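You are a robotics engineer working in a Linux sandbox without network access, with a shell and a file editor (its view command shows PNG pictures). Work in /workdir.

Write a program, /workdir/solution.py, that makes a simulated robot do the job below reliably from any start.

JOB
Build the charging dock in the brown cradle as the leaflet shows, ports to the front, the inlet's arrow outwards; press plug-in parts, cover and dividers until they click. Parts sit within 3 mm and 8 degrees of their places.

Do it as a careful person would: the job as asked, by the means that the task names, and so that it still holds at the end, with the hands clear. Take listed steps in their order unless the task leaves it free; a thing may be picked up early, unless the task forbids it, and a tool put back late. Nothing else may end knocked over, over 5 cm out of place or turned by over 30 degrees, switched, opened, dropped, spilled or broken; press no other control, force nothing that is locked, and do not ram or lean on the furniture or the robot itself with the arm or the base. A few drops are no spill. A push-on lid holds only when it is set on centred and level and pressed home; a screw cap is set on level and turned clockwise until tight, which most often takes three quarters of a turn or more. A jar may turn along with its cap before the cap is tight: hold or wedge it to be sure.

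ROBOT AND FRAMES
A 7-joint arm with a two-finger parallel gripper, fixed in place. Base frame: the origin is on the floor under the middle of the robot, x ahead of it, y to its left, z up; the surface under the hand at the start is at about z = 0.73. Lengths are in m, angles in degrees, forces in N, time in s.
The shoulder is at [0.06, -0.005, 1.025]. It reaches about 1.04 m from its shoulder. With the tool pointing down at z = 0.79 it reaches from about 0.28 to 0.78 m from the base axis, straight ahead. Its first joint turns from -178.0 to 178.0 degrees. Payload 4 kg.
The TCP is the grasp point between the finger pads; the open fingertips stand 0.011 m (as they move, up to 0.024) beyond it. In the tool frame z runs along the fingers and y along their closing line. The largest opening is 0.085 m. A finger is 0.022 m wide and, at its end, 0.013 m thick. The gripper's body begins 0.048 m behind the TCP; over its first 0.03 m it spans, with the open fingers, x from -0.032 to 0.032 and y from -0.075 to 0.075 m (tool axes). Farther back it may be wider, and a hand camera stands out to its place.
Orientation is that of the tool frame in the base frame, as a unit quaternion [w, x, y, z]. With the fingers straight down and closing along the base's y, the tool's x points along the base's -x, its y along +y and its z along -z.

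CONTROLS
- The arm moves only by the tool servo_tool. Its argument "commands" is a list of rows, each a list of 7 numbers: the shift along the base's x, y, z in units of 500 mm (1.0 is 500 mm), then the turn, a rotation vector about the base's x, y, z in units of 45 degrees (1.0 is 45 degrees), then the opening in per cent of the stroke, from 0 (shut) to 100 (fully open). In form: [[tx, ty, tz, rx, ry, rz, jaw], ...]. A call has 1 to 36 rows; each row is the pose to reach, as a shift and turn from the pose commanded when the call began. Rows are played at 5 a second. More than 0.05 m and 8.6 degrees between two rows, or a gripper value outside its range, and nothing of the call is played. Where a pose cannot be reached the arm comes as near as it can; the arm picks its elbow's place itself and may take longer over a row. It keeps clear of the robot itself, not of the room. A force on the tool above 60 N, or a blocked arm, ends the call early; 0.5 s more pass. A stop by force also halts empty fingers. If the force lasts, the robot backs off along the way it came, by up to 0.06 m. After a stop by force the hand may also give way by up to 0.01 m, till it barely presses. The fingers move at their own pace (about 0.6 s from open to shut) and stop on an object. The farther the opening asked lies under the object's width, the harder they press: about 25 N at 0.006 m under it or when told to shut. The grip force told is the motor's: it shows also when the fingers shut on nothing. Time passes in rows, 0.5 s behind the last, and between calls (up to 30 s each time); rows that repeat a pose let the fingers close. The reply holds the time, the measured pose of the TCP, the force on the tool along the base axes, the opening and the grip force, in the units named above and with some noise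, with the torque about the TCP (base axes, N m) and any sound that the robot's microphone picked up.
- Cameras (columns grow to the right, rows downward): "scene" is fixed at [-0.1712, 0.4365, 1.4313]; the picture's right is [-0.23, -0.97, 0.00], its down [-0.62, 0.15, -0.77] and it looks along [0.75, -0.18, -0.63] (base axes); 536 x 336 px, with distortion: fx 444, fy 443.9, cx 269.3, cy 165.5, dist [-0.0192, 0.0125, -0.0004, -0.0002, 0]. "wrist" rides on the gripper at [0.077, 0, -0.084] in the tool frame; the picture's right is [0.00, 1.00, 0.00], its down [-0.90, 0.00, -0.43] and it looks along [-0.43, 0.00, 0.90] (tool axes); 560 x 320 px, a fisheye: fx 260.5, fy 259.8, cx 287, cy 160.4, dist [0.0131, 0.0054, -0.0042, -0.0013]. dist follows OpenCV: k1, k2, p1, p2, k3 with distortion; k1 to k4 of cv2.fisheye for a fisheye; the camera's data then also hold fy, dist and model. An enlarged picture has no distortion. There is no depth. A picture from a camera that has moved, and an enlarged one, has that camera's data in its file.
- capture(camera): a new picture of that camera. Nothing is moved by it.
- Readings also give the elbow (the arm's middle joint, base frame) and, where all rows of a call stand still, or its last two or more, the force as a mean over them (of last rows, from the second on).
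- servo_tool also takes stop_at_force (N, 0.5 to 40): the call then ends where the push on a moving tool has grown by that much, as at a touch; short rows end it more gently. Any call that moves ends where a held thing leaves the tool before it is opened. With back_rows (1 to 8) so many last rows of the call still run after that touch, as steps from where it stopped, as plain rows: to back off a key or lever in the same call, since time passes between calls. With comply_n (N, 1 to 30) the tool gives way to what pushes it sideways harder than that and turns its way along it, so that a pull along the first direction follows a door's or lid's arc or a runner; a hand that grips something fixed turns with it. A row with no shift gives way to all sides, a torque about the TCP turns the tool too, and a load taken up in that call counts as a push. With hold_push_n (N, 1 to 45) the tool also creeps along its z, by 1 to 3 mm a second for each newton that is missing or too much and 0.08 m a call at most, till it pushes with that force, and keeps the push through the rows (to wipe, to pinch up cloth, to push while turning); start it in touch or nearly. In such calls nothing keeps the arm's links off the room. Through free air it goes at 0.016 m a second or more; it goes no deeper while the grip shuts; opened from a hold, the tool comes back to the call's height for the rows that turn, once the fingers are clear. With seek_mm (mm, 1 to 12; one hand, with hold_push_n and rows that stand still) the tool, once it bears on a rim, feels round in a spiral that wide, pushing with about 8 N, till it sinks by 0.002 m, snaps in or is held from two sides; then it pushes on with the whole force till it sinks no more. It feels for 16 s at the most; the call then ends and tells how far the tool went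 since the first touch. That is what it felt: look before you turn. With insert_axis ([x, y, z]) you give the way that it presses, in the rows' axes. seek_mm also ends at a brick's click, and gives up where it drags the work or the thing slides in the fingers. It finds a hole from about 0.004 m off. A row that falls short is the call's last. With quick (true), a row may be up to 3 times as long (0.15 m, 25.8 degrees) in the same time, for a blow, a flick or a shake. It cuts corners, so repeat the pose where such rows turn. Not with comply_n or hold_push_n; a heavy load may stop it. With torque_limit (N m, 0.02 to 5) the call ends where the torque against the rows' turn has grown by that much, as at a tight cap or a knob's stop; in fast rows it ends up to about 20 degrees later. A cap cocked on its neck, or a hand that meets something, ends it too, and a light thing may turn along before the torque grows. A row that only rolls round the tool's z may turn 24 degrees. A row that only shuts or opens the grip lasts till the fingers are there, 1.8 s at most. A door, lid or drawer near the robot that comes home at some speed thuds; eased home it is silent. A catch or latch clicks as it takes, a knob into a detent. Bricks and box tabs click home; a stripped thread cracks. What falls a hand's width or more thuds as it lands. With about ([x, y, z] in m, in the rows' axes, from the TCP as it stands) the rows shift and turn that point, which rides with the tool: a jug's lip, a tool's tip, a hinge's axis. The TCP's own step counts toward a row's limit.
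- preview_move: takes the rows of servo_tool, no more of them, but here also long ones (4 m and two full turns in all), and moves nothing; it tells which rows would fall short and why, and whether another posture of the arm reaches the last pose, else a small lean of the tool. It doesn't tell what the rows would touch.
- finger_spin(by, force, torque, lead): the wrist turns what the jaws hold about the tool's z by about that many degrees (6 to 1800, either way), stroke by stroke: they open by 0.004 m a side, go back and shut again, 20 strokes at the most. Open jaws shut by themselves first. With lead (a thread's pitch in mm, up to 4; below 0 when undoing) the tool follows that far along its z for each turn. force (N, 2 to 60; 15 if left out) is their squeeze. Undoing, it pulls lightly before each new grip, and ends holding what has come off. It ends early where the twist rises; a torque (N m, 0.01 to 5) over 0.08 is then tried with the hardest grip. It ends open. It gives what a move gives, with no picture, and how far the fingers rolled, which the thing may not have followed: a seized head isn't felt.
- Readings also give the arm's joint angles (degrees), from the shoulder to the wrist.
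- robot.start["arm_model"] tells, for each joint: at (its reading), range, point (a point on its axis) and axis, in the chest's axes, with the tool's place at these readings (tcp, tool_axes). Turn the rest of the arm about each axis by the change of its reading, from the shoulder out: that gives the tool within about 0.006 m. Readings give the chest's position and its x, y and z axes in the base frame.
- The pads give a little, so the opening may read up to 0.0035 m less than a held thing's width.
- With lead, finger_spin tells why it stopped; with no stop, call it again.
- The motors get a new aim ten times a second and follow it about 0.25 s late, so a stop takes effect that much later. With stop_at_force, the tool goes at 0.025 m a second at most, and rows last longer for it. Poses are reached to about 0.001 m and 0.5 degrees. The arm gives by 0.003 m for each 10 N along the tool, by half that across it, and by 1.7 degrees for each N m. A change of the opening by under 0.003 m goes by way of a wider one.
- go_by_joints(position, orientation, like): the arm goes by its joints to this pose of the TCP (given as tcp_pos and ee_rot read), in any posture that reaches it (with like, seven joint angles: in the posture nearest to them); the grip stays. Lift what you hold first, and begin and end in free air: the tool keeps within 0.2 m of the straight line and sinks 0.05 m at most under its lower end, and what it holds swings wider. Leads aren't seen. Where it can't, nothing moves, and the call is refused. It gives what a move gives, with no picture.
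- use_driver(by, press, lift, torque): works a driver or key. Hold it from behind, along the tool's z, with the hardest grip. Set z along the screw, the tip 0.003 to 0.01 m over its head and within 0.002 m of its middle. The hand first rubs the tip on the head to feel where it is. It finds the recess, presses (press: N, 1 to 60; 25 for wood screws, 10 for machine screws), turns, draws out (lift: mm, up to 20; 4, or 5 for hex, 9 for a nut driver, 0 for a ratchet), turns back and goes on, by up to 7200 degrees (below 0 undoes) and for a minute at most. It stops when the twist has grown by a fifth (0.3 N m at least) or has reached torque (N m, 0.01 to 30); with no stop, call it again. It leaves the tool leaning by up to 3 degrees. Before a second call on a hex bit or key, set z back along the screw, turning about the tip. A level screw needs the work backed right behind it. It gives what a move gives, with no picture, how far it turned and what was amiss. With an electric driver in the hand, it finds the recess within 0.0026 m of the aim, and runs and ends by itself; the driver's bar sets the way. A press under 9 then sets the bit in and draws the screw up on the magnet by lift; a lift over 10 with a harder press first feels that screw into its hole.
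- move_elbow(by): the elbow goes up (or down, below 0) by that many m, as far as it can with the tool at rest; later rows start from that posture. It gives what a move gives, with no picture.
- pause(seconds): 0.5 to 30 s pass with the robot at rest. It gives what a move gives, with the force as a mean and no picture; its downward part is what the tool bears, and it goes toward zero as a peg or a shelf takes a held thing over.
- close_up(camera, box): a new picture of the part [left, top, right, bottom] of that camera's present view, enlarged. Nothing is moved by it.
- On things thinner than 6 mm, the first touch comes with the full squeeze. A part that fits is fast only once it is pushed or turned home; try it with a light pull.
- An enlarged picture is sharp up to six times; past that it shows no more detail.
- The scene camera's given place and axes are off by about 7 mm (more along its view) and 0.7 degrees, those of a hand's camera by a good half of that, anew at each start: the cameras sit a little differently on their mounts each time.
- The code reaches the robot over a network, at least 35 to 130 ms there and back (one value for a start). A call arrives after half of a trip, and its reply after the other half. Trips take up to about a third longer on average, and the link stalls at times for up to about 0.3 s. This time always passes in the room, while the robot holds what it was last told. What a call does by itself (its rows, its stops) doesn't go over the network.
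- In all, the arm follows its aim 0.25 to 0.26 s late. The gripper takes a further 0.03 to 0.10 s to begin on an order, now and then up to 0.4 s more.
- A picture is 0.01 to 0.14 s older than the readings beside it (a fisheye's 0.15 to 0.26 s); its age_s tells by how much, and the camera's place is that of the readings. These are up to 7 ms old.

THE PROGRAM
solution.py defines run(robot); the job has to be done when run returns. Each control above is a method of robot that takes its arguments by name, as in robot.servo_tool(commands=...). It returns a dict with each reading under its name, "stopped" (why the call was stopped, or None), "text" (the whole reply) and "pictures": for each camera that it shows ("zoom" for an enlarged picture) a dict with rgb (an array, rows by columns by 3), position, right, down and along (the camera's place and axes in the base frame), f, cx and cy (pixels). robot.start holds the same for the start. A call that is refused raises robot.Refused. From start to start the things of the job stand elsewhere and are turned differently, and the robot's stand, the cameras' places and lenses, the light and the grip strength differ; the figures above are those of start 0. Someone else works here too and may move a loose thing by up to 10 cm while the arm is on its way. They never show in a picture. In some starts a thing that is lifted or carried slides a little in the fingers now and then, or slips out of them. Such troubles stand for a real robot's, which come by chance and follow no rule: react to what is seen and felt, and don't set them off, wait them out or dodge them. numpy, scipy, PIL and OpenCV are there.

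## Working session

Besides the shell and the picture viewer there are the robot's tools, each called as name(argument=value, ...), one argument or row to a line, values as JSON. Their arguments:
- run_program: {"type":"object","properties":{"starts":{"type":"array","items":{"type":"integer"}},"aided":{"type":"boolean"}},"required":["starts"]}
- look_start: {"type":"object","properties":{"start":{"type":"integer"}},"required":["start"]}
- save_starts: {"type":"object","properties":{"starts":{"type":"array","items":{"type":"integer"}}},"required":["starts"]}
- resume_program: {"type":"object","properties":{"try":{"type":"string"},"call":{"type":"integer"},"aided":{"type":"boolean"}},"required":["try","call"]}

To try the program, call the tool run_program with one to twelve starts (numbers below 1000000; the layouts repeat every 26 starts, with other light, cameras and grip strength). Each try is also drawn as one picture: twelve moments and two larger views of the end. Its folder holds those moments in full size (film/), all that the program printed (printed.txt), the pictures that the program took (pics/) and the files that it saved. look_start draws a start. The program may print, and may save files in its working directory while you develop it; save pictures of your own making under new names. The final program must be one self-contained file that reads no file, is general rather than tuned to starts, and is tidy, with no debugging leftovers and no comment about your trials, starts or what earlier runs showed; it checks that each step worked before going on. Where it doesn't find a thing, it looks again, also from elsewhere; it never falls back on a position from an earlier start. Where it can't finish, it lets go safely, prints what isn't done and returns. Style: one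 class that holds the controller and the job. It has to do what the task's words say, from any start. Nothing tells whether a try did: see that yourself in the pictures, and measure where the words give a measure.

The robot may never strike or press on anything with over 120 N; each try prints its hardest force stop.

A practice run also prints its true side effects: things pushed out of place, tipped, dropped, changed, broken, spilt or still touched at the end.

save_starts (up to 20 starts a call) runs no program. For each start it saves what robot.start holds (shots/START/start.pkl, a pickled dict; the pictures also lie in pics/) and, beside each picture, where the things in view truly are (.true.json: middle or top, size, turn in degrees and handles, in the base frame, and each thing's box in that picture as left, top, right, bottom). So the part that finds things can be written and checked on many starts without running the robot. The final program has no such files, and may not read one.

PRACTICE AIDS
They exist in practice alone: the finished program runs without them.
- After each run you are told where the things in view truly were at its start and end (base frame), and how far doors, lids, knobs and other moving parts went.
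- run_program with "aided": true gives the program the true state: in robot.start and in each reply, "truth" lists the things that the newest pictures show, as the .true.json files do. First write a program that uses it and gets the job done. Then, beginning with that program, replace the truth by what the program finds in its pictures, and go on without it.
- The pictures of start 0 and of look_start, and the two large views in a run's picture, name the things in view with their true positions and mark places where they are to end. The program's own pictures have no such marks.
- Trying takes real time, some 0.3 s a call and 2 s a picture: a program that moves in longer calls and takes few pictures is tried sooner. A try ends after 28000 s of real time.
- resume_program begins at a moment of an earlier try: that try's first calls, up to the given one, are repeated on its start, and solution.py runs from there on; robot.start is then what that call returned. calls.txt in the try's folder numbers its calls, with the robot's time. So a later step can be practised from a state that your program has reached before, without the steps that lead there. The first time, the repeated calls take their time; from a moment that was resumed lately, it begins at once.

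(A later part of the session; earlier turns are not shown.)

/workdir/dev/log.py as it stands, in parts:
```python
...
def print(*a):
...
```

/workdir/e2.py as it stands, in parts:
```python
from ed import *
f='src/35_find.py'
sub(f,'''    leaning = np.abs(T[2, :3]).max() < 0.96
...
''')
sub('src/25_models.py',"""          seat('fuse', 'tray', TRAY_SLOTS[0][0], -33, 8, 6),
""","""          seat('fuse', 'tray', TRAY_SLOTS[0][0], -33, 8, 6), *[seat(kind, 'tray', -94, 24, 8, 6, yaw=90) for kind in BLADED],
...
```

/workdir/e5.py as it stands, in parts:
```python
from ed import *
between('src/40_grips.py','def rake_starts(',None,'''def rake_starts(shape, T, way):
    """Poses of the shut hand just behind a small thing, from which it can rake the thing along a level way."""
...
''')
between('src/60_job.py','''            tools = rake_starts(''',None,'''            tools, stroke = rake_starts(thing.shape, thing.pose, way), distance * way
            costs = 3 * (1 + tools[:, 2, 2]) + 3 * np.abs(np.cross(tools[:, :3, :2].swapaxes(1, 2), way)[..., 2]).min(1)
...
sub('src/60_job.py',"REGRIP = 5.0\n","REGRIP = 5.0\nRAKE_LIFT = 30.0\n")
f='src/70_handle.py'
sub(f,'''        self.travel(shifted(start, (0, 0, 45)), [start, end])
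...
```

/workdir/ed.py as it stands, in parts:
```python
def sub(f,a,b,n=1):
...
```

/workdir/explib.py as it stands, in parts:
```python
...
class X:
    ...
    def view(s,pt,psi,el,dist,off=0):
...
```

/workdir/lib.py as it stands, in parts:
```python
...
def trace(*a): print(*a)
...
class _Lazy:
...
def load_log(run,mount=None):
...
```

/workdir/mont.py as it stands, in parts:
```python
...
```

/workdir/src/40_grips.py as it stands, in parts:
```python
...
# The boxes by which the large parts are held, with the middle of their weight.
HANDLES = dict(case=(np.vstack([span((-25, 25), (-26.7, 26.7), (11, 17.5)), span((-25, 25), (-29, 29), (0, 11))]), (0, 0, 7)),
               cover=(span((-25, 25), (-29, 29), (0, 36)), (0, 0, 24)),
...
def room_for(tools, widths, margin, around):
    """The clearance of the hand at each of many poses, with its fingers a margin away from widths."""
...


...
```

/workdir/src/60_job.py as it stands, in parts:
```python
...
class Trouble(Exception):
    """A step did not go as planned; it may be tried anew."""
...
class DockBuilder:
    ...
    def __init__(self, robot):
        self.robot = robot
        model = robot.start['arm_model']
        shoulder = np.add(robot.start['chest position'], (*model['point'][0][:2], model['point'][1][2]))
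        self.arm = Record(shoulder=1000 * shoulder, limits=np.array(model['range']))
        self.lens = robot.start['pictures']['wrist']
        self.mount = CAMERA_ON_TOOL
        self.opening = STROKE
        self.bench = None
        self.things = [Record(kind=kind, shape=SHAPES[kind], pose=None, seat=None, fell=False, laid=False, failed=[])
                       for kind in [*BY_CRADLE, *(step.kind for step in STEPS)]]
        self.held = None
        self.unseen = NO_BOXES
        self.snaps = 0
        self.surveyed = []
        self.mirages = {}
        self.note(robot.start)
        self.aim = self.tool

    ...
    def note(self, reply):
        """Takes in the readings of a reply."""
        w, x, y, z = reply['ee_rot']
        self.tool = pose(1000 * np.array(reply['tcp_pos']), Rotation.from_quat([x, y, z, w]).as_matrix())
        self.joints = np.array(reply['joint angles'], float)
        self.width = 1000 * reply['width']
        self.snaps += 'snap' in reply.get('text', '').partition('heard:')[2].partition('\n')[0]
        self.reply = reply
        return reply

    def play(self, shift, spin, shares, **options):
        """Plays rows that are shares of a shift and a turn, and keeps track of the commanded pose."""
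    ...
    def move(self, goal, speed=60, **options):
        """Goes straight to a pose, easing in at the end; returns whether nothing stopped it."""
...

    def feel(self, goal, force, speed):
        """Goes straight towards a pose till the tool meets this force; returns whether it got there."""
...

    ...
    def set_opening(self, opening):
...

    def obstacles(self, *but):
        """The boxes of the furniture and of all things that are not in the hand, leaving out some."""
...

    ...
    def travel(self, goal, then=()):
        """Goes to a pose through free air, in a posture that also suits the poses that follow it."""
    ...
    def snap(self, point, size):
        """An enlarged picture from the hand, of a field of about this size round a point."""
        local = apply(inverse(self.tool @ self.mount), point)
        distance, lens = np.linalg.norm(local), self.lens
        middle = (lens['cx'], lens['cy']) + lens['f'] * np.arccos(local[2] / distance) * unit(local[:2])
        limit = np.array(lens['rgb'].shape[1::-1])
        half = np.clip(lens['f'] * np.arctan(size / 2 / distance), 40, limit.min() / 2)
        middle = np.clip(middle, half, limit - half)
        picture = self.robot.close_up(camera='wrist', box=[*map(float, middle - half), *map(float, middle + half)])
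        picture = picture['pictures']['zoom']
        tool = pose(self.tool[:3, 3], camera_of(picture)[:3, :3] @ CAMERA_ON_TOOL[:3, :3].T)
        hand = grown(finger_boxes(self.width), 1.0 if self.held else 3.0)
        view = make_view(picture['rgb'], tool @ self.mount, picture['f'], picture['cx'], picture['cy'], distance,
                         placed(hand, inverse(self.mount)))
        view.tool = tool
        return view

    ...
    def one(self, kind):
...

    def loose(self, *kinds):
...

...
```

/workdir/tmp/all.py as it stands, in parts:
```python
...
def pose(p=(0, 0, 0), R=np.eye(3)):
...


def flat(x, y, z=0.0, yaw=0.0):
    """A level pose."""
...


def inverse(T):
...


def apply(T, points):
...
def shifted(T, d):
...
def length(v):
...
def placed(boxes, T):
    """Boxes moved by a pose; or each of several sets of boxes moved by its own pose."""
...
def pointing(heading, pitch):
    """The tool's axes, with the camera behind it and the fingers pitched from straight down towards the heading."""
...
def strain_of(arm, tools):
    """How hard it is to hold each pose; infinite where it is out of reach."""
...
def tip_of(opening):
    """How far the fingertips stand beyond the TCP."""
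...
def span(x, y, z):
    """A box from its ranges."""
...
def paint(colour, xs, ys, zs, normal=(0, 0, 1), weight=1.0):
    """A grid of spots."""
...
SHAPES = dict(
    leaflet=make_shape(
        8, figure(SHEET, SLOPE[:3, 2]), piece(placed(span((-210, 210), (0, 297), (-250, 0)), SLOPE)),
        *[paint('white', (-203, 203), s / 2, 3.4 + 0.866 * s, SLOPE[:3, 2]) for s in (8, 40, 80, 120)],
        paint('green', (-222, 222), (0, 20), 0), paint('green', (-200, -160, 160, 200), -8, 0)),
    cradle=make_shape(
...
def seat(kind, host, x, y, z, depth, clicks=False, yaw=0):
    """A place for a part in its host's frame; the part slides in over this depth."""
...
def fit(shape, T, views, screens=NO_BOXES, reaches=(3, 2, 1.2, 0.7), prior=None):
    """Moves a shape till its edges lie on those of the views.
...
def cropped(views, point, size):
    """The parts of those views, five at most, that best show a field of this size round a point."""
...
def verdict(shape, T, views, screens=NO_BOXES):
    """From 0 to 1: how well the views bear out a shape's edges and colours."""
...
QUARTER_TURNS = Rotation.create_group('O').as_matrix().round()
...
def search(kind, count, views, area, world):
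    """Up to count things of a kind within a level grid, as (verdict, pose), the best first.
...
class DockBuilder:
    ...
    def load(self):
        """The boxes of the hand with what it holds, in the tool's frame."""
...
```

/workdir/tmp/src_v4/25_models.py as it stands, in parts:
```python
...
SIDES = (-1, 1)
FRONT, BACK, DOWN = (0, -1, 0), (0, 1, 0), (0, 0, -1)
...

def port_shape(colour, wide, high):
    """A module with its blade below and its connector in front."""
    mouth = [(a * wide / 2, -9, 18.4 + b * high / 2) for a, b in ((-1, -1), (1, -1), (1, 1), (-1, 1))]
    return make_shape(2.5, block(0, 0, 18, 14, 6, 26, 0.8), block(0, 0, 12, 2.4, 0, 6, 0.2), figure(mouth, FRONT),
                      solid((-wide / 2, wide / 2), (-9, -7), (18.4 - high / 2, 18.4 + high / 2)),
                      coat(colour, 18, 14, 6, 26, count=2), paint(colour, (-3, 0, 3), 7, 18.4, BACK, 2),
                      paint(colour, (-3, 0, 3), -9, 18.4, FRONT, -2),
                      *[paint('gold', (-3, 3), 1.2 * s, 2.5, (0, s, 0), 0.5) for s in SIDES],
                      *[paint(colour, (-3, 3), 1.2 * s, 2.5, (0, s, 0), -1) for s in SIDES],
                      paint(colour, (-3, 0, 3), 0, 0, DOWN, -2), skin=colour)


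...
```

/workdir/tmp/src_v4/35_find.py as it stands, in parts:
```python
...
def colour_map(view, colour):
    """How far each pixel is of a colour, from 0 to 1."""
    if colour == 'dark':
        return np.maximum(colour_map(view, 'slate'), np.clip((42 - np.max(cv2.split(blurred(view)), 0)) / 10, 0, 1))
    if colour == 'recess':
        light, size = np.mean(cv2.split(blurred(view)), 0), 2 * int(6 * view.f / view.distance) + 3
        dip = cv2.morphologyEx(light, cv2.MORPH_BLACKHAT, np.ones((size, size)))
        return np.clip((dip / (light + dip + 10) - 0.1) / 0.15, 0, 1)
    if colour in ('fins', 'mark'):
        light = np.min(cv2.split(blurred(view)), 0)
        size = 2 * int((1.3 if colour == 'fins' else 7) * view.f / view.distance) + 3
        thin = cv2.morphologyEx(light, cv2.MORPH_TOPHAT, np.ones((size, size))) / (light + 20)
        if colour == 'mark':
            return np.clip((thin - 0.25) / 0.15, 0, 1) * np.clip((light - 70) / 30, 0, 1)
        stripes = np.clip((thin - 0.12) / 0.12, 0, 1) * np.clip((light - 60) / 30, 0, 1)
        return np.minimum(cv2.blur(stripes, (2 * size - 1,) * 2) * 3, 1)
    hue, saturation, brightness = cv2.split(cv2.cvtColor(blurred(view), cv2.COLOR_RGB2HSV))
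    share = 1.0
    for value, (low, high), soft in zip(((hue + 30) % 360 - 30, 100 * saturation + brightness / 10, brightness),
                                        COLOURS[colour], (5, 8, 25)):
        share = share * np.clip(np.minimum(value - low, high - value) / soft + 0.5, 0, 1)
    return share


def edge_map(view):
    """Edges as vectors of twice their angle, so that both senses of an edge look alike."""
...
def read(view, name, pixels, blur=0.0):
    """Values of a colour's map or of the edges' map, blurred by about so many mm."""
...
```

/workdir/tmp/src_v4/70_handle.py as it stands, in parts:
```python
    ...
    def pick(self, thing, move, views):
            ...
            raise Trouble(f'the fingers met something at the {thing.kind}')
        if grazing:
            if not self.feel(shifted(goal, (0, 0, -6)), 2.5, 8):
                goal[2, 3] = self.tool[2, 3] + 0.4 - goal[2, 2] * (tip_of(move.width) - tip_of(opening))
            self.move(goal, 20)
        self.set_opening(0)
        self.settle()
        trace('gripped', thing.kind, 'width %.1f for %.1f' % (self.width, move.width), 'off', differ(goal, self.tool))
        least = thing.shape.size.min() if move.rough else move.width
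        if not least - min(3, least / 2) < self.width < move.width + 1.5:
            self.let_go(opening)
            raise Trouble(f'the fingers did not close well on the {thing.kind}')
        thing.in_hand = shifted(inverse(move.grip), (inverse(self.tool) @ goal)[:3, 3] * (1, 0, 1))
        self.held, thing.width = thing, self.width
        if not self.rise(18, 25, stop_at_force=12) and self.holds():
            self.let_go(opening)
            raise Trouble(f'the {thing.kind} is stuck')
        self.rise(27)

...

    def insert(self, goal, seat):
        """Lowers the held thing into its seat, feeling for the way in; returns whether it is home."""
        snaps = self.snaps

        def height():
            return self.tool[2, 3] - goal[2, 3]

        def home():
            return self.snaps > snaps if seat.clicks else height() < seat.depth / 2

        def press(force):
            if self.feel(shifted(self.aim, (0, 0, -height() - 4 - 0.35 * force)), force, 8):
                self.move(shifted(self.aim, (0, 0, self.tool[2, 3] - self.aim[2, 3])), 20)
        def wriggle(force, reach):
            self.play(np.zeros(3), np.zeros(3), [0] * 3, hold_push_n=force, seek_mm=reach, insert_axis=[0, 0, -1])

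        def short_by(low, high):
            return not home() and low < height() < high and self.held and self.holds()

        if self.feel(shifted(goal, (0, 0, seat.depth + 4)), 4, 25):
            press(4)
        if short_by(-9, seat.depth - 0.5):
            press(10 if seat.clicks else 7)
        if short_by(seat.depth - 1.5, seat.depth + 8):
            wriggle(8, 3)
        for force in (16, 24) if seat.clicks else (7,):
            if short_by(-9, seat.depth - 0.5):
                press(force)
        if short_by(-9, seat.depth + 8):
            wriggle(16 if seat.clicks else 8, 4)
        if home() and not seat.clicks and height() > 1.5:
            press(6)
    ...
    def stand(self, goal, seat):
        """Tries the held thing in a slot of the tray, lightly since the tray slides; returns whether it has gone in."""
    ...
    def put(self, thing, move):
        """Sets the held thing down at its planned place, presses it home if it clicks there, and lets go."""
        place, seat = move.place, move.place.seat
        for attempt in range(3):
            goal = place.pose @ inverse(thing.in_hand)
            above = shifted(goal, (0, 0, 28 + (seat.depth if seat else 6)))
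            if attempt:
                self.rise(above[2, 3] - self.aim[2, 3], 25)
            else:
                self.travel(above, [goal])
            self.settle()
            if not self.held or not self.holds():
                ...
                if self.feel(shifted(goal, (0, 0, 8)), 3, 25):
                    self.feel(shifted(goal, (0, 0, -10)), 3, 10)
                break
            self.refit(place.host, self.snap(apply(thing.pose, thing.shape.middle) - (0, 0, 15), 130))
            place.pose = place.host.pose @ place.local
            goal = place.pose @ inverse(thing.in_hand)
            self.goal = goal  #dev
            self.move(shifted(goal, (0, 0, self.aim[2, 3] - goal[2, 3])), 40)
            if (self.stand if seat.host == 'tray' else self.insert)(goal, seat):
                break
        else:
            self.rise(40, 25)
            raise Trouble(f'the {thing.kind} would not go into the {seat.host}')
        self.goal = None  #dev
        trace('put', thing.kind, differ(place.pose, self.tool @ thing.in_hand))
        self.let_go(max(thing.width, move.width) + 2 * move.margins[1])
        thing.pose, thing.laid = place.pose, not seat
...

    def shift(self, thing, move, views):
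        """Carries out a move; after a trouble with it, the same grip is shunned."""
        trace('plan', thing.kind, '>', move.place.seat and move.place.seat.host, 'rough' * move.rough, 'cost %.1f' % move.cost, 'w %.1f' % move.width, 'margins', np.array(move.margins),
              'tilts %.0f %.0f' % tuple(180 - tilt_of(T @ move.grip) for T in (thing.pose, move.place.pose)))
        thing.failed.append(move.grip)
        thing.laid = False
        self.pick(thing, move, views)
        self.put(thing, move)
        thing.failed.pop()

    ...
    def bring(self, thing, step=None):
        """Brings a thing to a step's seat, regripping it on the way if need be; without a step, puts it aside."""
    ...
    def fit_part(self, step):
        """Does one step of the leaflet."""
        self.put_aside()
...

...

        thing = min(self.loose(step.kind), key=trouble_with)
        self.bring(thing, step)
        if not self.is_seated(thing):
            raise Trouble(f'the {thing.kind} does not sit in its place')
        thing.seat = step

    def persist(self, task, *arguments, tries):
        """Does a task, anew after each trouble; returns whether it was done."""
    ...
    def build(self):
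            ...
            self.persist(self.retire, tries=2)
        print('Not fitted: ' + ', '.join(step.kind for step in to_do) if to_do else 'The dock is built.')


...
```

```bash
cd /workdir; ls runs; ls runs/024_start15 | head -30; cat brief.py vt.py; df -h /workdir | tail -1; ls *.py
```

```text
002_start1
003_start0
004_start0
005_start0
007_start0
008_start0
009_start0
009_start1
009_start18
010_start10
010_start11
010_start12
010_start14
010_start16
010_start19
010_start2
010_start3
010_start4
010_start7
011_start1
011_start11
011_start16
011_start5
012_start0
012_start3
012_start5
013_start0
014_start0
014_start2
014_start3
014_start5
015_start2
016_start2
017_start2
018_start5
019_start0
020_start0
021_start0
022_start10
022_start11
022_start12
022_start13
022_start14
022_start15
022_start16
022_start4
022_start6
022_start7
022_start8
022_start9
023_start10
023_start11
023_start13
023_start14
023_start15
023_start4
023_start6
023_start7
023_start8
023_start9
024_start1
024_start10
024_start14
024_start15
024_start16
024_start17
024_start18
024_start19
024_start4
024_start9
025_start15
026_start15
027_start15
028_start15
029_start15
calls.txt
film
film.png
log.pkl
pics
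printed.txt
solution.py
texts.txt
trace.txt
import sys,re
run=sys.argv[1]; t0=float(sys.argv[2]); t1=float(sys.argv[3]) if len(sys.argv)>3 else 1e9
for l in open(f'runs/{run}/trace.txt'):
    try: t=float(l.split()[0])
    except: print(l[:200],end=''); continue
    if not t0<=t<=t1 or re.search(r' (slide|refit|tray 0\.|hover|calibrated)',l) and not re.search(r'SLID|verdict 0\.[0-5]',l): continue
    l=re.sub(r'; the commanded pose.*|the arm was stopped on its way: | real \d+| off \(.*| margins|  #| servo| at| F \d(?= )','',l.rstrip()).replace('is not where it was; looking round.','gone')
    print(re.sub(' +',' ',l)[:130])
# views by time: vt.py cols scale RUN:t,t,t ... (the last view up to each time)
from lib import *
ims=[]
for a in sys.argv[3:]:
    run,nums=a.split(':'); run=run if '_' in run else os.environ.get('B','024')+'_start'+run; d=load_log(run); ts=np.array([l['t'] for l in d.views.L])
    for t in map(float,nums.split(',')):
        n=int(np.searchsorted(ts,t+0.6)-1); v=d.views[n]; nxt=d.views.L[min(n+1,len(ts)-1)]
        items=[(SHAPES[k],T) for k,T in v.log.get('items') or []]
        if not items: items=[(SHAPES[k],T) for k,T,s in nxt['things'] if T is not None and k not in('leaflet','cradle') and np.linalg.norm(apply(T,SHAPES[k].middle)-v.log['point'])<45]
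        if os.environ.get('PLAIN'): items=[]
        ims.append(cv2.resize(draw(v,items,run.split('start')[1]+':%d t%d'%(n,t)),(512,512)))
mont(ims,'tmp/a.png',int(sys.argv[1]),float(sys.argv[2]))
/dev/vda        252G  3.7G   78G   5% /
ba.py
brief.py
calls.py
dims.py
e1.py
e2.py
e3.py
e4.py
e5.py
ed.py
explib.py
lay.py
lib.py
mkresume.py
mont.py
ortho.py
show.py
show2.py
sim.py
solution.py
strip.py
t1.py
t10.py
t11.py
t12.py
t13.py
t14.py
t2.py
t20.py
t21.py
t22.py
t23.py
t24.py
t25.py
t26.py
t3.py
t30.py
t31.py
t32.py
t33.py
t34.py
t35.py
t36.py
t37.py
t38.py
t39.py
t4.py
t40.py
t41.py
t42.py
t43.py
t44.py
t45.py
t46.py
t47.py
t48.py
t49.py
t5.py
t50.py
t51.py
t52.py
t53.py
t54.py
t6.py
t7.py
t8.py
t9.py
undefined.py
vt.py
```

```bash
cd /workdir; cat t46.py; python3 t46.py | head -70; grep -n "pop" runs/02[2-4]_*/trace.txt | cut -c1-170
```

```text
import glob,re,collections
out=collections.defaultdict(list)
for f in sorted(glob.glob('runs/02[234]*/trace.txt')):
    kind=None; seq=[]
    for l in open(f):
        m=re.search(r'plan (\w+) > (\w+)',l)
        if m: kind,host=m.groups(); seq=[]; tl=l.split('tilts')[1].split()[1]
        if re.search(r' refit ',l): seq=[]
        m=re.search(r'#\d+ servo (\S*).*at \[(.*)\] F (\d+)',l)
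        if m and kind and host not in('None','tray'):
            seq.append('%s@%s'%(m.group(1),','.join(m.group(2).split())))
            if 'snap' in l: out[kind].append((len(seq),f[5:-10],tl,' '.join(seq))); seq=[]
for k,v in out.items():
    print(k,collections.Counter(x[3].split()[-1].split('@')[0] for x in v))
    for x in v:
        if x[3].split()[-1].split('@')[0] not in('stop4','stop10'): print('   ',x)
sink Counter({'stop4': 32})
fuse Counter({'stop10': 12, 'stop16': 2, 'hold8': 2})
    (3, '022_start12', '0', 'stop4@-0.2,-0.2,4.1 stop10@0.5,0.4,2.3 stop16@1.2,0.4,-0.6')
    (2, '023_start11', '0', 'stop4@0.3,-0.6,7. hold8@0.1,1.9,2.6')
    (3, '023_start6', '15', 'stop4@-0.6,-0.5,4.8 stop10@0.4,0.3,1.8 stop16@0.2,0.9,-0.3')
    (2, '023_start7', '0', 'stop4@-0.2,0.3,6.8 hold8@-0.5,0.9,2.9')
blue Counter({'stop10': 33, 'stop16': 7, 'hold8': 5})
    (3, '022_start12', '0', 'stop4@0.4,0.1,4.2 stop10@0.5,0.2,2.7 stop16@0.5,0.2,-0.5')
    (3, '022_start12', '0', 'stop4@-0.3,0.1,4.3 stop10@-0.3,-0.,2.8 stop16@0.3,0.5,-0.4')
    (2, '022_start12', '0', 'stop4@0.4,-0.4,4.9 hold8@-2.8,-0.,0.8')
    (2, '023_start10', '0', 'stop4@-0.3,-0.1,6.2 hold8@-0.3,0.3,1.8')
    (3, '023_start13', '0', 'stop4@-0.,0.1,4. stop10@0.8,0.1,1.5 stop16@1.2,1.,-0.7')
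    (3, '023_start13', '0', 'stop4@-0.1,0.2,5. stop10@0.4,0.7,5. hold8@-0.1,0.,0.5')
    (2, '023_start4', '0', 'stop4@0.1,-0.5,5.8 hold8@-1.1,0.9,1.7')
    (3, '023_start6', '0', 'stop4@-0.7,0.2,4.3 stop10@0.1,-0.4,1.8 stop16@-0.1,0.,-0.5')
    (3, '024_start15', '0', 'stop4@0.2,0.2,5.5 stop10@-0.1,0.4,4. stop16@1.,0.9,-0.3')
    (2, '024_start16', '0', 'stop4@0.1,-0.3,5.9 hold8@0.5,-0.2,2.5')
    (3, '024_start18', '0', 'stop4@0.4,0.8,4.4 stop10@0.,0.5,2.2 stop16@0.,0.3,-0.4')
    (3, '024_start19', '0', 'stop4@0.4,0.1,4.4 stop10@0.3,0.5,2.3 stop16@0.3,0.5,-0.5')
orange Counter({'stop10': 18, 'stop16': 5, 'hold8': 5, 'stop4': 1})
    (3, '022_start12', '0', 'stop4@0.4,-0.5,4.2 stop10@-0.2,-0.1,1.5 stop16@0.1,0.1,-0.6')
    (2, '022_start12', '0', 'stop4@-0.,-0.2,5.2 hold8@1.6,-0.5,0.8')
    (2, '023_start10', '0', 'stop4@-0.8,-0.2,5.8 hold8@-0.4,0.5,1.4')
    (3, '023_start6', '0', 'stop4@0.1,0.1,4.5 stop10@0.1,0.6,2. stop16@0.1,0.5,-0.6')
    (3, '023_start7', '0', 'stop4@0.1,-0.1,4.3 stop10@-0.1,-0.4,1.5 stop16@0.8,0.2,-0.4')
    (2, '023_start7', '0', 'stop4@0.7,0.1,5.7 hold8@-0.6,0.3,0.9')
    (2, '023_start8', '0', 'stop4@1.,-0.6,5.5 hold8@-1.1,-2.,0.3')
    (3, '024_start1', '0', 'stop4@0.4,0.2,5.1 stop10@0.,-0.2,3.8 stop16@0.1,-0.,-0.1')
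    (2, '024_start14', '0', 'stop4@0.2,-0.6,6.3 hold8@0.5,0.3,2.8')
    (3, '024_start16', '0', 'stop4@-0.3,-0.1,4.4 stop10@0.2,-0.2,2.8 stop16@0.4,-0.2,-0.3')
cover Counter({'stop4': 9, 'stop10': 6})
divider Counter({'stop4': 46, 'hold8': 2, 'hold16': 1})
    (2, '023_start13', '0', 'stop4@-0.2,0.2,6. hold8@0.8,1.,0.9')
    (2, '023_start8', '0', 'stop4@-0.1,-0.3,5.9 hold8@-0.3,-0.7,0.9')
    (3, '024_start15', '0', 'stop4@0.4,-0.3,0.4 stop10@0.4,-0.2,0.4 hold16@-1.,0.5,-2.2')
runs/024_start15/trace.txt:278:1681   #872 servo at False F 0 w 17.0  pop, pop 
runs/024_start17/trace.txt:151: 813   #430 servo at [ 3.   0.7 -1.3] F 12 w 13.9  pop 
```

```bash
cd /workdir; sed -n 255,290p runs/024_start15/trace.txt | cut -c1-170; echo; sed -n 135,160p runs/024_start17/trace.txt | cut -c1-170; grep -A3 "^#872 " runs/024_start15/texts.txt | cut -c1-600; grep -h -o "heard: .*" runs/02[2-4]_*/texts.txt | sort | uniq -c
```

```text
1565 put divider (-0.3 0.7 0.5 | -0.0 -0.1 -0.0)
1570 after divider (-0.1 -0.0 -0.0 | -0.0 0.0 0.0) 0.75 0.83 lead 0.00 view 146
1570 === step 16 divider call 807 real 2981
1582 inspect divider 0.80 lead -0.00
1582 plan divider > cover  cost 1.6 w 5.0 margins [6. 6.] tilts 0 0
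1592 hover divider verdict 0.85 change (-0.1 -0.2 0.0 | 0.1 0.5 -0.1) view 149
1597 gripped divider width 4.8 for 5.0 off (-0.4 -0.4 -0.7 | -0.0 0.1 0.0)
1605 refit cover (-0.1 0.4 0.0 | -0.0 -0.0 0.0) 0.79
1605 slide None view 150
1607   #833 servo stop4 at [-0.8  0.2  0.5] F 1 w 4.9 touch snap 
1610 put divider (-0.7 -0.3 0.5 | 0.1 -0.0 -0.2)
1615 after divider (-0.3 -0.2 -0.0 | -0.0 0.0 -0.0) 0.84 0.86 lead 0.00 view 151
1615 === step 17 divider call 838 real 3038
1627 inspect divider 0.85 lead -0.00
1627 plan divider > cover  cost 1.7 w 5.0 margins [6. 6.] tilts 0 0
1638 hover divider verdict 0.88 change (-0.7 -0.3 0.0 | 0.1 0.6 -0.0) view 154
1644 gripped divider width 5.1 for 5.0 off (0.3 -0.3 0.4 | 0.3 -0.2 0.0)
1654 refit cover (-0.5 -0.9 0.0 | -0.0 0.0 -0.1) 0.76
1654 slide [ 0.6  0.1 -0. ] tilt 0 view 155
1657   #865 servo stop4 at [ 0.4 -0.3  0.4] F 1 w 5.1 touch 
1659   #866 servo stop10 at [ 0.4 -0.2  0.4] F 1 w 5.1 touch 
1668   #871 servo hold16 seek4 at [-1.   0.5 -2.2] F 2 w 5.1 it sank and bears again, or is held from two sides; the commanded pose snap 
1681 put divider (-0.5 -0.5 -2.3 | -0.2 -0.5 -0.5)
1681   #872 servo at False F 0 w 17.0  pop, pop 
1686 after divider (-0.6 -0.3 0.0 | -0.0 0.0 -0.2) 0.78 0.86 lead 0.00 view 156
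1689 !! The dock is built.
1689 end real 3163 cpu 385 MB 228

 694 !! Trouble: the orange is no longer in the hand
 694 === step 9 orange call 375 real 1494
 695   #377 go_by at False F 0 w 0.1 the held thing left the tool; the commanded pose is now the measured o 
 698 !! Looking from elsewhere: the arm was stopped on its way: the held thing left the tool; the commanded pose is now the measured one
 705 inspect orange 0.72 lead 0.03
 723 inspect orange 0.86 lead 0.04
 738 inspect orange 0.82 lead -0.05
 760 inspect orange 0.87 lead 0.02
 770 inspect orange 0.82 lead 0.07
 770 plan orange > board  cost 7.1 w 14.0 margins [6.  1.7] tilts 23 15
 782 hover orange verdict 0.77 change (-0.2 0.3 -0.2 | -0.3 -0.2 0.4) view 76
 788 gripped orange width 13.9 for 14.0 off (0.7 -0.1 -0.6 | -0.2 0.2 -0.1)
 800 refit board (-0.3 0.6 -0.0 | 0.0 0.0 0.4) 0.85
 800 slide [ 1.9 -0.2 -5.8] tilt 178 SLID view 77
 803   #425 servo stop4 at [ 1.2 -0.  -0.1] F 1 w 13.9 touch 
 806   #426 servo stop10 at [ 1.2  0.3 -0.2] F 2 w 13.9 touch 
 813   #430 servo at [ 3.   0.7 -1.3] F 12 w 13.9  pop 
 814   #431 servo hold16 seek4 at [ 0.8 -1.3 -1.3] F 10 w 13.9  
 835 refit board (-0.7 0.5 -0.0 | 0.0 0.0 0.0) 0.67
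 835 slide [ 2.2  0.3 -6. ] tilt 178 SLID view 78
 838   #437 servo stop4 at [-0.5  0.8 -0.9] F 1 w 13.9 touch snap 
 840 put orange (-0.9 -0.5 -0.9 | -0.0 0.1 -0.0)
 845 after orange (-0.6 0.5 0.0 | -0.0 0.0 0.1) 0.79 0.79 lead 0.00 view 79
 845 === step 10 blue call 442 real 1753
 858 inspect blue 0.92 lead 0.24
 858 plan blue > tray  cost 13.5 w 18.0 margins [6. 6.] tilts 75 15
#872 servo_tool {'commands': (1, [0.0, 0.0, 0.0, 0.0, 0.0, 0.0, 17.1])} 
 t: 1681.7
tcp_pos: [0.7299, 0.1572, 0.8288]
ee_rot: [0.005, 0.925, 0.38, 0.0]
      1 heard: pop
      1 heard: pop, pop
    186 heard: snap
      6 heard: thud
      1 heard: thud, thud, thud
```

```bash
cd /workdir; cp -r src tmp/src_v5; cat > e6.py <<'EOF'
from ed import *
J,H,G='src/60_job.py','src/70_handle.py','src/40_grips.py'
sub(J,"        self.snaps = 0\n","        self.clicks = 0\n")
sub(J,"""        self.snaps += 'snap' in reply.get('text', '').partition('heard:')[2].partition('\\n')[0]
        self.reply = reply
        return reply
""","""        self.reply = self.listen(reply)
        return reply

    def listen(self, reply):
        \"\"\"Keeps count of the parts that have snapped home and not popped out again.\"\"\"
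        sounds = reply.get('text', '').partition('heard:')[2].partition('\\n')[0]
        self.clicks += sounds.count('snap') - sounds.count('pop')
        return reply
""")
sub(J,"        picture = picture['pictures']['zoom']\n","        picture = self.listen(picture)['pictures']['zoom']\n")
sub(H,"""    def insert(self, goal, seat):
        \"\"\"Lowers the held thing into its seat, feeling for the way in; returns whether it is home.\"\"\"
        snaps = self.snaps

""","""    def insert(self, goal, seat, clicks):
        \"\"\"Lowers the held thing into its seat, feeling for the way in; returns whether it is home, with one click more if due.\"\"\"
        bottom = 1.0 if seat.clicks else -9

""")
sub(H,"self.snaps > snaps if","self.clicks > clicks if")
sub(H,"            if short_by(-9, seat.depth - 0.5):\n                press(force)\n        if short_by(-9, seat.depth + 8):",
      "            if short_by(bottom, seat.depth - 0.5):\n                press(force)\n        if short_by(bottom, seat.depth + 8):")
sub(H,"        place, seat = move.place, move.place.seat\n","        place, seat, clicks = move.place, move.place.seat, self.clicks\n")
sub(H,"            if (self.stand if seat.host == 'tray' else self.insert)(goal, seat):","            if self.stand(goal, seat) if seat.host == 'tray' else self.insert(goal, seat, clicks):")
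sub(H,"""    def shift(self, thing, move, views):""","""    def press_on(self, thing):
        \"\"\"Presses on the top of a seated thing with the shut fingers, if they can get there.\"\"\"
        options = np.array(list(itertools.product(range(0, 360, 30), (0, 15, 30))))
        tools = np.array([thing.pose @ pose((0, 0, thing.shape.size[2] + 1), pointing(*o)) @ flat(0, 0, -tip_of(0)) for o in options])
        room = room_for(tools, np.zeros(len(tools)), 0, self.obstacles(thing))
        costs = np.maximum(strain_of(self.arm, tools), strain_of(self.arm, flat(0, 0, 40) @ tools)) + options[:, 1] / 10
        costs += np.where(room > 0.3, 3 / np.maximum(room, 0.3), np.inf) + 5 * np.abs(np.sin(np.radians(options[:, 0]))) * (thing.kind in PLATES)
        trace('press on', thing.kind, '%.1f' % costs.min(), options[costs.argmin()])
        if np.isfinite(costs.min()):
            goal = tools[costs.argmin()]
            self.set_opening(0)
            self.travel(shifted(goal, (0, 0, 40)), [goal])
            self.feel(shifted(goal, (0, 0, 8)), 4, 25)
            self.feel(shifted(goal, (0, 0, -10)), 16 if thing.kind in BLADED else 8, 8)
            self.move(shifted(goal, (0, 0, 40)), 40)

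    def clicks_missing(self):
        return sum(thing.seat.clicks for thing in self.things if thing.seat) - self.clicks

    def secure(self, last):
        \"\"\"Presses on the seated parts, from the last one outwards, till all have clicked.\"\"\"
        inside = self.one('cover').seat and 'board'
        parts = [thing for thing in self.things if thing.seat and thing.seat.clicks and thing.seat.host != inside]
        for thing in sorted(parts, key=lambda part: length(part.pose[:3, 3] - last.pose[:3, 3])):
            if self.clicks_missing() > 0:
                self.persist(self.press_on, thing, tries=1)
        if self.opening == 0:
            self.set_opening(STROKE / 2)

    def shift(self, thing, move, views):""")
sub(H,"""        thing = min(self.loose(step.kind), key=trouble_with)
        self.bring(thing, step)
""","""        thing, missing = min(self.loose(step.kind), key=trouble_with), self.clicks_missing()
        self.bring(thing, step)
""")
sub(H,"""        thing.seat = step

""","""        thing.seat, silent = step, step.clicks and self.clicks_missing() >= max(missing, 0)
        self.secure(thing)
        if silent and self.clicks_missing() > max(missing, 0):
            thing.seat = None
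            self.bring(thing)
            raise Trouble(f'the {thing.kind} did not click')

""")
sub(H,"""        print('Not fitted: ' + ', '.join(step.kind for step in to_do) if to_do else 'The dock is built.')""",
"""        if to_do:
            print('Not fitted: ' + ', '.join(step.kind for step in to_do))
        else:
            print('The dock is built' + (', but a part has not clicked home.' if self.clicks_missing() > 0 else '.'))""")
sub(G,"span((-25, 25), (-26.7, 26.7), (11, 17.5)), span((-25, 25), (-29, 29), (0, 11))","span((-25, 25), (-26.7, 26.7), (12, 17.5)), span((-25, 25), (-29, 29), (0, 12))")
sub(H,"""        least = thing.shape.size.min() if move.rough else move.width
        if not least - min(3, least / 2) < self.width < move.width + 1.5:""","""        least = thing.shape.size.min() if move.rough else move.width
        most = thing.shape.size[1] if thing.kind == 'case' else move.width
        if not least - min(3, least / 2) < self.width < most + 1.5:""")
EOF
python3 e6.py; cat t54.py; grep -A12 "close_up" runs/024_start15/texts.txt | head -20 | cut -c1-300
```

```text
from lib import *
ims=[]
for run,ns in (('024_start17',(69,74,75,76,79,66,67)),('024_start14',()),('023_start4',(128,129)),):
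    d=load_log(run)
    for n in ns:
        v=d.views[n]; c=cropped([v],v.log['point'],60)[0]
        m=colour_map(c,'orange'); h,s,b=cv2.split(cv2.cvtColor(blurred(c),cv2.COLOR_RGB2HSV)); e=length(edge_map(c))
        k=2*int(1.5*c.f/c.distance)+1
        rel=np.clip((h-np.median(h[m>0.5])-4)/5,0,1)*(h<70)*(s>0.3)
        row=[c.rgb[...,::-1]]+[cv2.cvtColor((255*np.clip(x,0,1)).astype(np.uint8),cv2.COLOR_GRAY2BGR) for x in (m,rel,cv2.dilate(e,np.ones((k,k))))]
        ims+= [cv2.resize(x,(170,170)) for x in row]
mont(ims,'tmp/a.png',8,1)
#1 close_up {'camera': 'scene'} 
 0.98 times; it has an f, cx and cy of its own
#2 go_by_joints {'position': [0.6878820582289817, 0.18960595840201172, 0.903748617351738], 'orientation': [-0.017304195178175743, -0.642623593092268, 0.7658489757535103, -0.01451994379182693], 'like': [17.876986882963326, 56.51630032165407, -0.0, 41.51690601818873, 2.3044467587017867, 83.18332850759
 t: 4.0
tcp_pos: [0.6884, 0.1899, 0.9041]
ee_rot: [-0.018, -0.642, 0.766, -0.017]
ft_force: [0.3, -0.1, 0.5]
moment: [0.04, 0.03, -0.04]
width: 0.0854
gripper_force: 0.1
joint angles: [18.6, 56.5, 2.2, 41.5, 0.7, 83.1, -117.5]
elbow: [0.3965, 0.1071, 1.2569]
chest position: [0.0001, 0.0001, 1.0247]
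--
#4 close_up {'camera': 'wrist'} 
 1.73 times; it has an f, cx and cy of its own
#5 go_by_joints {'position': [0.5607484703295644, 0.44189183779017094, 0.903748617351738], 'orientation': [0.014519943791826934, 0.7658489757535103, -0.6426235930922682, 0.017304195178175746], 'like': [42.43886842850846, 59.32344882614032, -0.0, 35.50502629286309, 2.188520482649524, 86.5632949506632
 t: 8.4
tcp_pos: [0.5613, 0.441, 0.9044]
ee_rot: [0.015, 0.765, -0.643, 0.017]
```

```bash
cd /workdir; cat > t55.py <<'EOF'
# orientation margins of bladed parts at each plan: t55.py make | test
from lib import *
import re
if sys.argv[1]=='make':
    out=[]
    for f in sorted(glob.glob('runs/02[34]_*/trace.txt')):
        run=f.split('/')[1]; d=None
        for l in open(f):
            m=re.search(r'hover (orange|blue|fuse) verdict (\S+).* view (\d+)',l)
            if not m or float(m.group(2))<0.5: continue
            d=d or load_log(run); n=int(m.group(3)); L=d.views.L; kind=m.group(1)
            T=min([T for k,T,s in L[n]['things'] if k==kind and T is not None],key=lambda T:length(apply(T,SHAPES[kind].middle)-L[n]['point']))
            others=np.vstack([placed(SHAPES[k].boxes,U) for k,U,s in L[n]['things'] if U is not None and U is not T])
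            out.append((run,n,kind,T,others,[{k:L[i][k] for k in ('png','tool','mount','f','middle','distance','hand')} for i in (n-2,n-1)]))
    pickle.dump(out,open('tmp/bladed.pkl','wb')); print(len(out))
else:
    import lib
    data=pickle.load(open('tmp/bladed.pkl','rb')); res={}
    for i,(run,n,kind,T,others,L) in enumerate(data):
        if kind!='orange' and i%3: continue
        sh=SHAPES[kind]; views=cropped(lib._Lazy(L,None)[:],apply(T,sh.middle),80); body=pose(sh.boxes[0,:3]); sc=[]
        for R in QUARTER_TURNS:
            U=T@body@pose(R=R)@inverse(body)
            if kind=='fuse' and R[2,2]>0.5 and abs(R[0,0])>0.5 and R[0,0]<0: continue
            if abs(R[1,1])>0.5: U=fit(sh,U,views,others,(2,1.2,0.7)); sc.append((np.trace(R)>2.9,verdict(sh,U,views,others),R[2,2],R[1,1]))
        own=[s[1] for s in sc if s[0]][0]; alt=max((s for s in sc if not s[0]),key=lambda s:s[1])
        res.setdefault(kind,[]).append((own-alt[1],own))
        if own-alt[1]<0.03: print(run,n,kind,'up %.1f own %.2f alt %.2f z%d y%d'%(T[2,2],own,*alt[1:]))
    for k,v in res.items(): v=np.array(v); print(k,len(v),'margin pct',np.percentile(v[:,0],(5,25,50,75)),'own',np.percentile(v[:,1],(5,25,50,75)))
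EOF
python3 t55.py make; time python3 t55.py test
```

```text
232
023_start4 164 orange up 0.0 own 0.88 alt 0.86 z1 y-1
023_start6 109 orange up 0.0 own 0.86 alt 0.88 z1 y-1
orange 43 margin pct [0.05 0.09 0.12 0.13] own [0.83 0.88 0.91 0.93]
blue 45 margin pct [0.04 0.07 0.1  0.13] own [0.82 0.84 0.89 0.91]
fuse 20 margin pct [0.05 0.06 0.1  0.14] own [0.82 0.86 0.89 0.9 ]
real	0m29.657s
user	0m28.599s
sys	0m0.866s
```

```bash
cd /workdir; cat > e7.py <<'EOF'
from ed import *
M,F='src/25_models.py','src/35_find.py'
import glob
M=[f for f in glob.glob('src/2*.py') if 'def port_shape' in open(f).read()][0]
sub(F,"""    if colour == 'recess':
""","""    if colour == 'rough':
        size = 2 * int(1.3 * view.f / view.distance) + 1
        return cv2.dilate(length(edge_map(view)), np.ones((size, size)))
    if colour == 'recess':
""")
sub(M,"""                      *[paint('gold', (-3, 3), 1.2 * s, 2.5, (0, s, 0), 0.5) for s in SIDES],
                      *[paint(colour, (-3, 3), 1.2 * s, 2.5, (0, s, 0), -1) for s in SIDES],
                      paint(colour, (-3, 0, 3), 0, 0, DOWN, -2), skin=colour)""","""                      *[paint('gold', (-3, 3), 1.2 * s, 2.5, (0, s, 0), 0.5) for s in SIDES],
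                      *[paint(colour, (-3, 3), 1.2 * s, 2.5, (0, s, 0), -0.5) for s in SIDES],
                      paint(colour, (-3, 0, 3), 0, 0, DOWN, -2), paint('rough', (-4, 0, 4), (-1, 1), 26, weight=-1.5),
                      paint('rough', (-3, 3), 7, (16, 20), BACK, -1), skin=colour)""")
EOF
python3 e7.py; sed -i "s/if own-alt\[1\]<0.03:/if own-alt[1]<0.03 or run=='024_start17' and n==76:/" t55.py;  python3 t55.py test; python3 t53.py 14 15 20 23
```

```text
023_start10 86 blue up -0.0 own 0.85 alt 0.84 z-1 y1
024_start17 76 orange up 0.8 own 0.76 alt 0.83 z-1 y1
orange 43 margin pct [0.05 0.07 0.08 0.09] own [0.83 0.89 0.92 0.93]
blue 45 margin pct [0.05 0.08 0.1  0.12] own [0.82 0.85 0.88 0.91]
fuse 20 margin pct [0.05 0.06 0.1  0.14] own [0.82 0.86 0.89 0.9 ]
14 4_start17 orange 0.42 [-28. -52.  15.] z-axis [-0.27 -0.71  0.65] 1.4s
15 4_start17 orange 0.71 [-25. -52.  21.] z-axis [ 0.02 -0.72 -0.7 ] 1.6s
20 4_start14 blue 0.65 [ 14. -58.   9.] z-axis [ 0.98 -0.18  0.01] 1.7s
23 3_start4 orange 0.74 [ -53. -205.    8.] z-axis [0.19 0.98 0.  ] 3.9s
```

```bash
cd /workdir; python3 t53.py
```

```text
0 4_start9 divider 0.39 [-30. -35.  45.] z-axis [ 0.03 -0.07  1.  ] 3.0s
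1 4_start4 divider 0.00 [ -63. -100.   35.] z-axis [-0.01 -0.03  1.  ] 3.5s
2 4_start4 divider 0.38 [-166.  -92.   17.] z-axis [ 0.96 -0.27 -0.01] 4.9s
3 4_start4 divider 0.00 [ -15. -101.   35.] z-axis [0.01 0.02 1.  ] 0.4s
4 4_start4 divider 0.75 [-62. -57.  40.] z-axis [0.01 0.12 0.99] 1.8s
5 3_start11 divider 0.82 [  23. -106.   16.] z-axis [1.   0.01 0.01] 3.3s
6 3_start13 divider 0.56 [ -10. -110.   40.] z-axis [-0.01 -0.01 -1.  ] 8.1s
7 3_start13 divider 0.77 [ -32. -147.   16.] z-axis [ 0.5  -0.87  0.01] 2.8s
8 4_start16 case 1.6s
9 4_start16 case 0.39 [-448.   74.    9.] z-axis [ 0. -0.  1.] 2.4s
10 4_start10 cover 0.43 [ -30. -115.   36.] z-axis [-0.55  0.22  0.81] 1.9s
11 4_start10 cover 2.9s
12 4_start10 cover 0.85 [ 19. -35.  45.] z-axis [-0.   -0.56  0.83] 1.8s
13 4_start4 cover 0.85 [105. -39.  29.] z-axis [ 0.43 -0.01  0.9 ] 1.4s
14 4_start17 orange 0.42 [-28. -52.  15.] z-axis [-0.27 -0.71  0.65] 1.3s
15 4_start17 orange 0.71 [-25. -52.  21.] z-axis [ 0.02 -0.72 -0.7 ] 1.5s
16 4_start4 wall 0.85 [-113.  -38.   15.] z-axis [0.44 0.01 0.9 ] 1.7s
17 4_start4 wall 0.82 [-120.  -39.   13.] z-axis [0.54 0.79 0.28] 1.3s
18 4_start9 board 0.83 [56. -5. 34.] z-axis [-0. -0.  1.] 1.7s
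19 4_start16 fan 0.65 [ 44. -15.  40.] z-axis [0.01 0.07 1.  ] 4.9s
20 4_start14 blue 0.65 [ 14. -58.   9.] z-axis [ 0.98 -0.18  0.01] 1.6s
21 4_start14 fuse 0.77 [-112. -219.    5.] z-axis [-0.15  0.99  0.03] 1.4s
22 4_start15 cover 0.62 [   8. -196.   54.] z-axis [ 0.07 -0.04  1.  ] 2.2s
23 3_start4 orange 0.74 [ -53. -205.    8.] z-axis [0.19 0.98 0.  ] 3.6s
```

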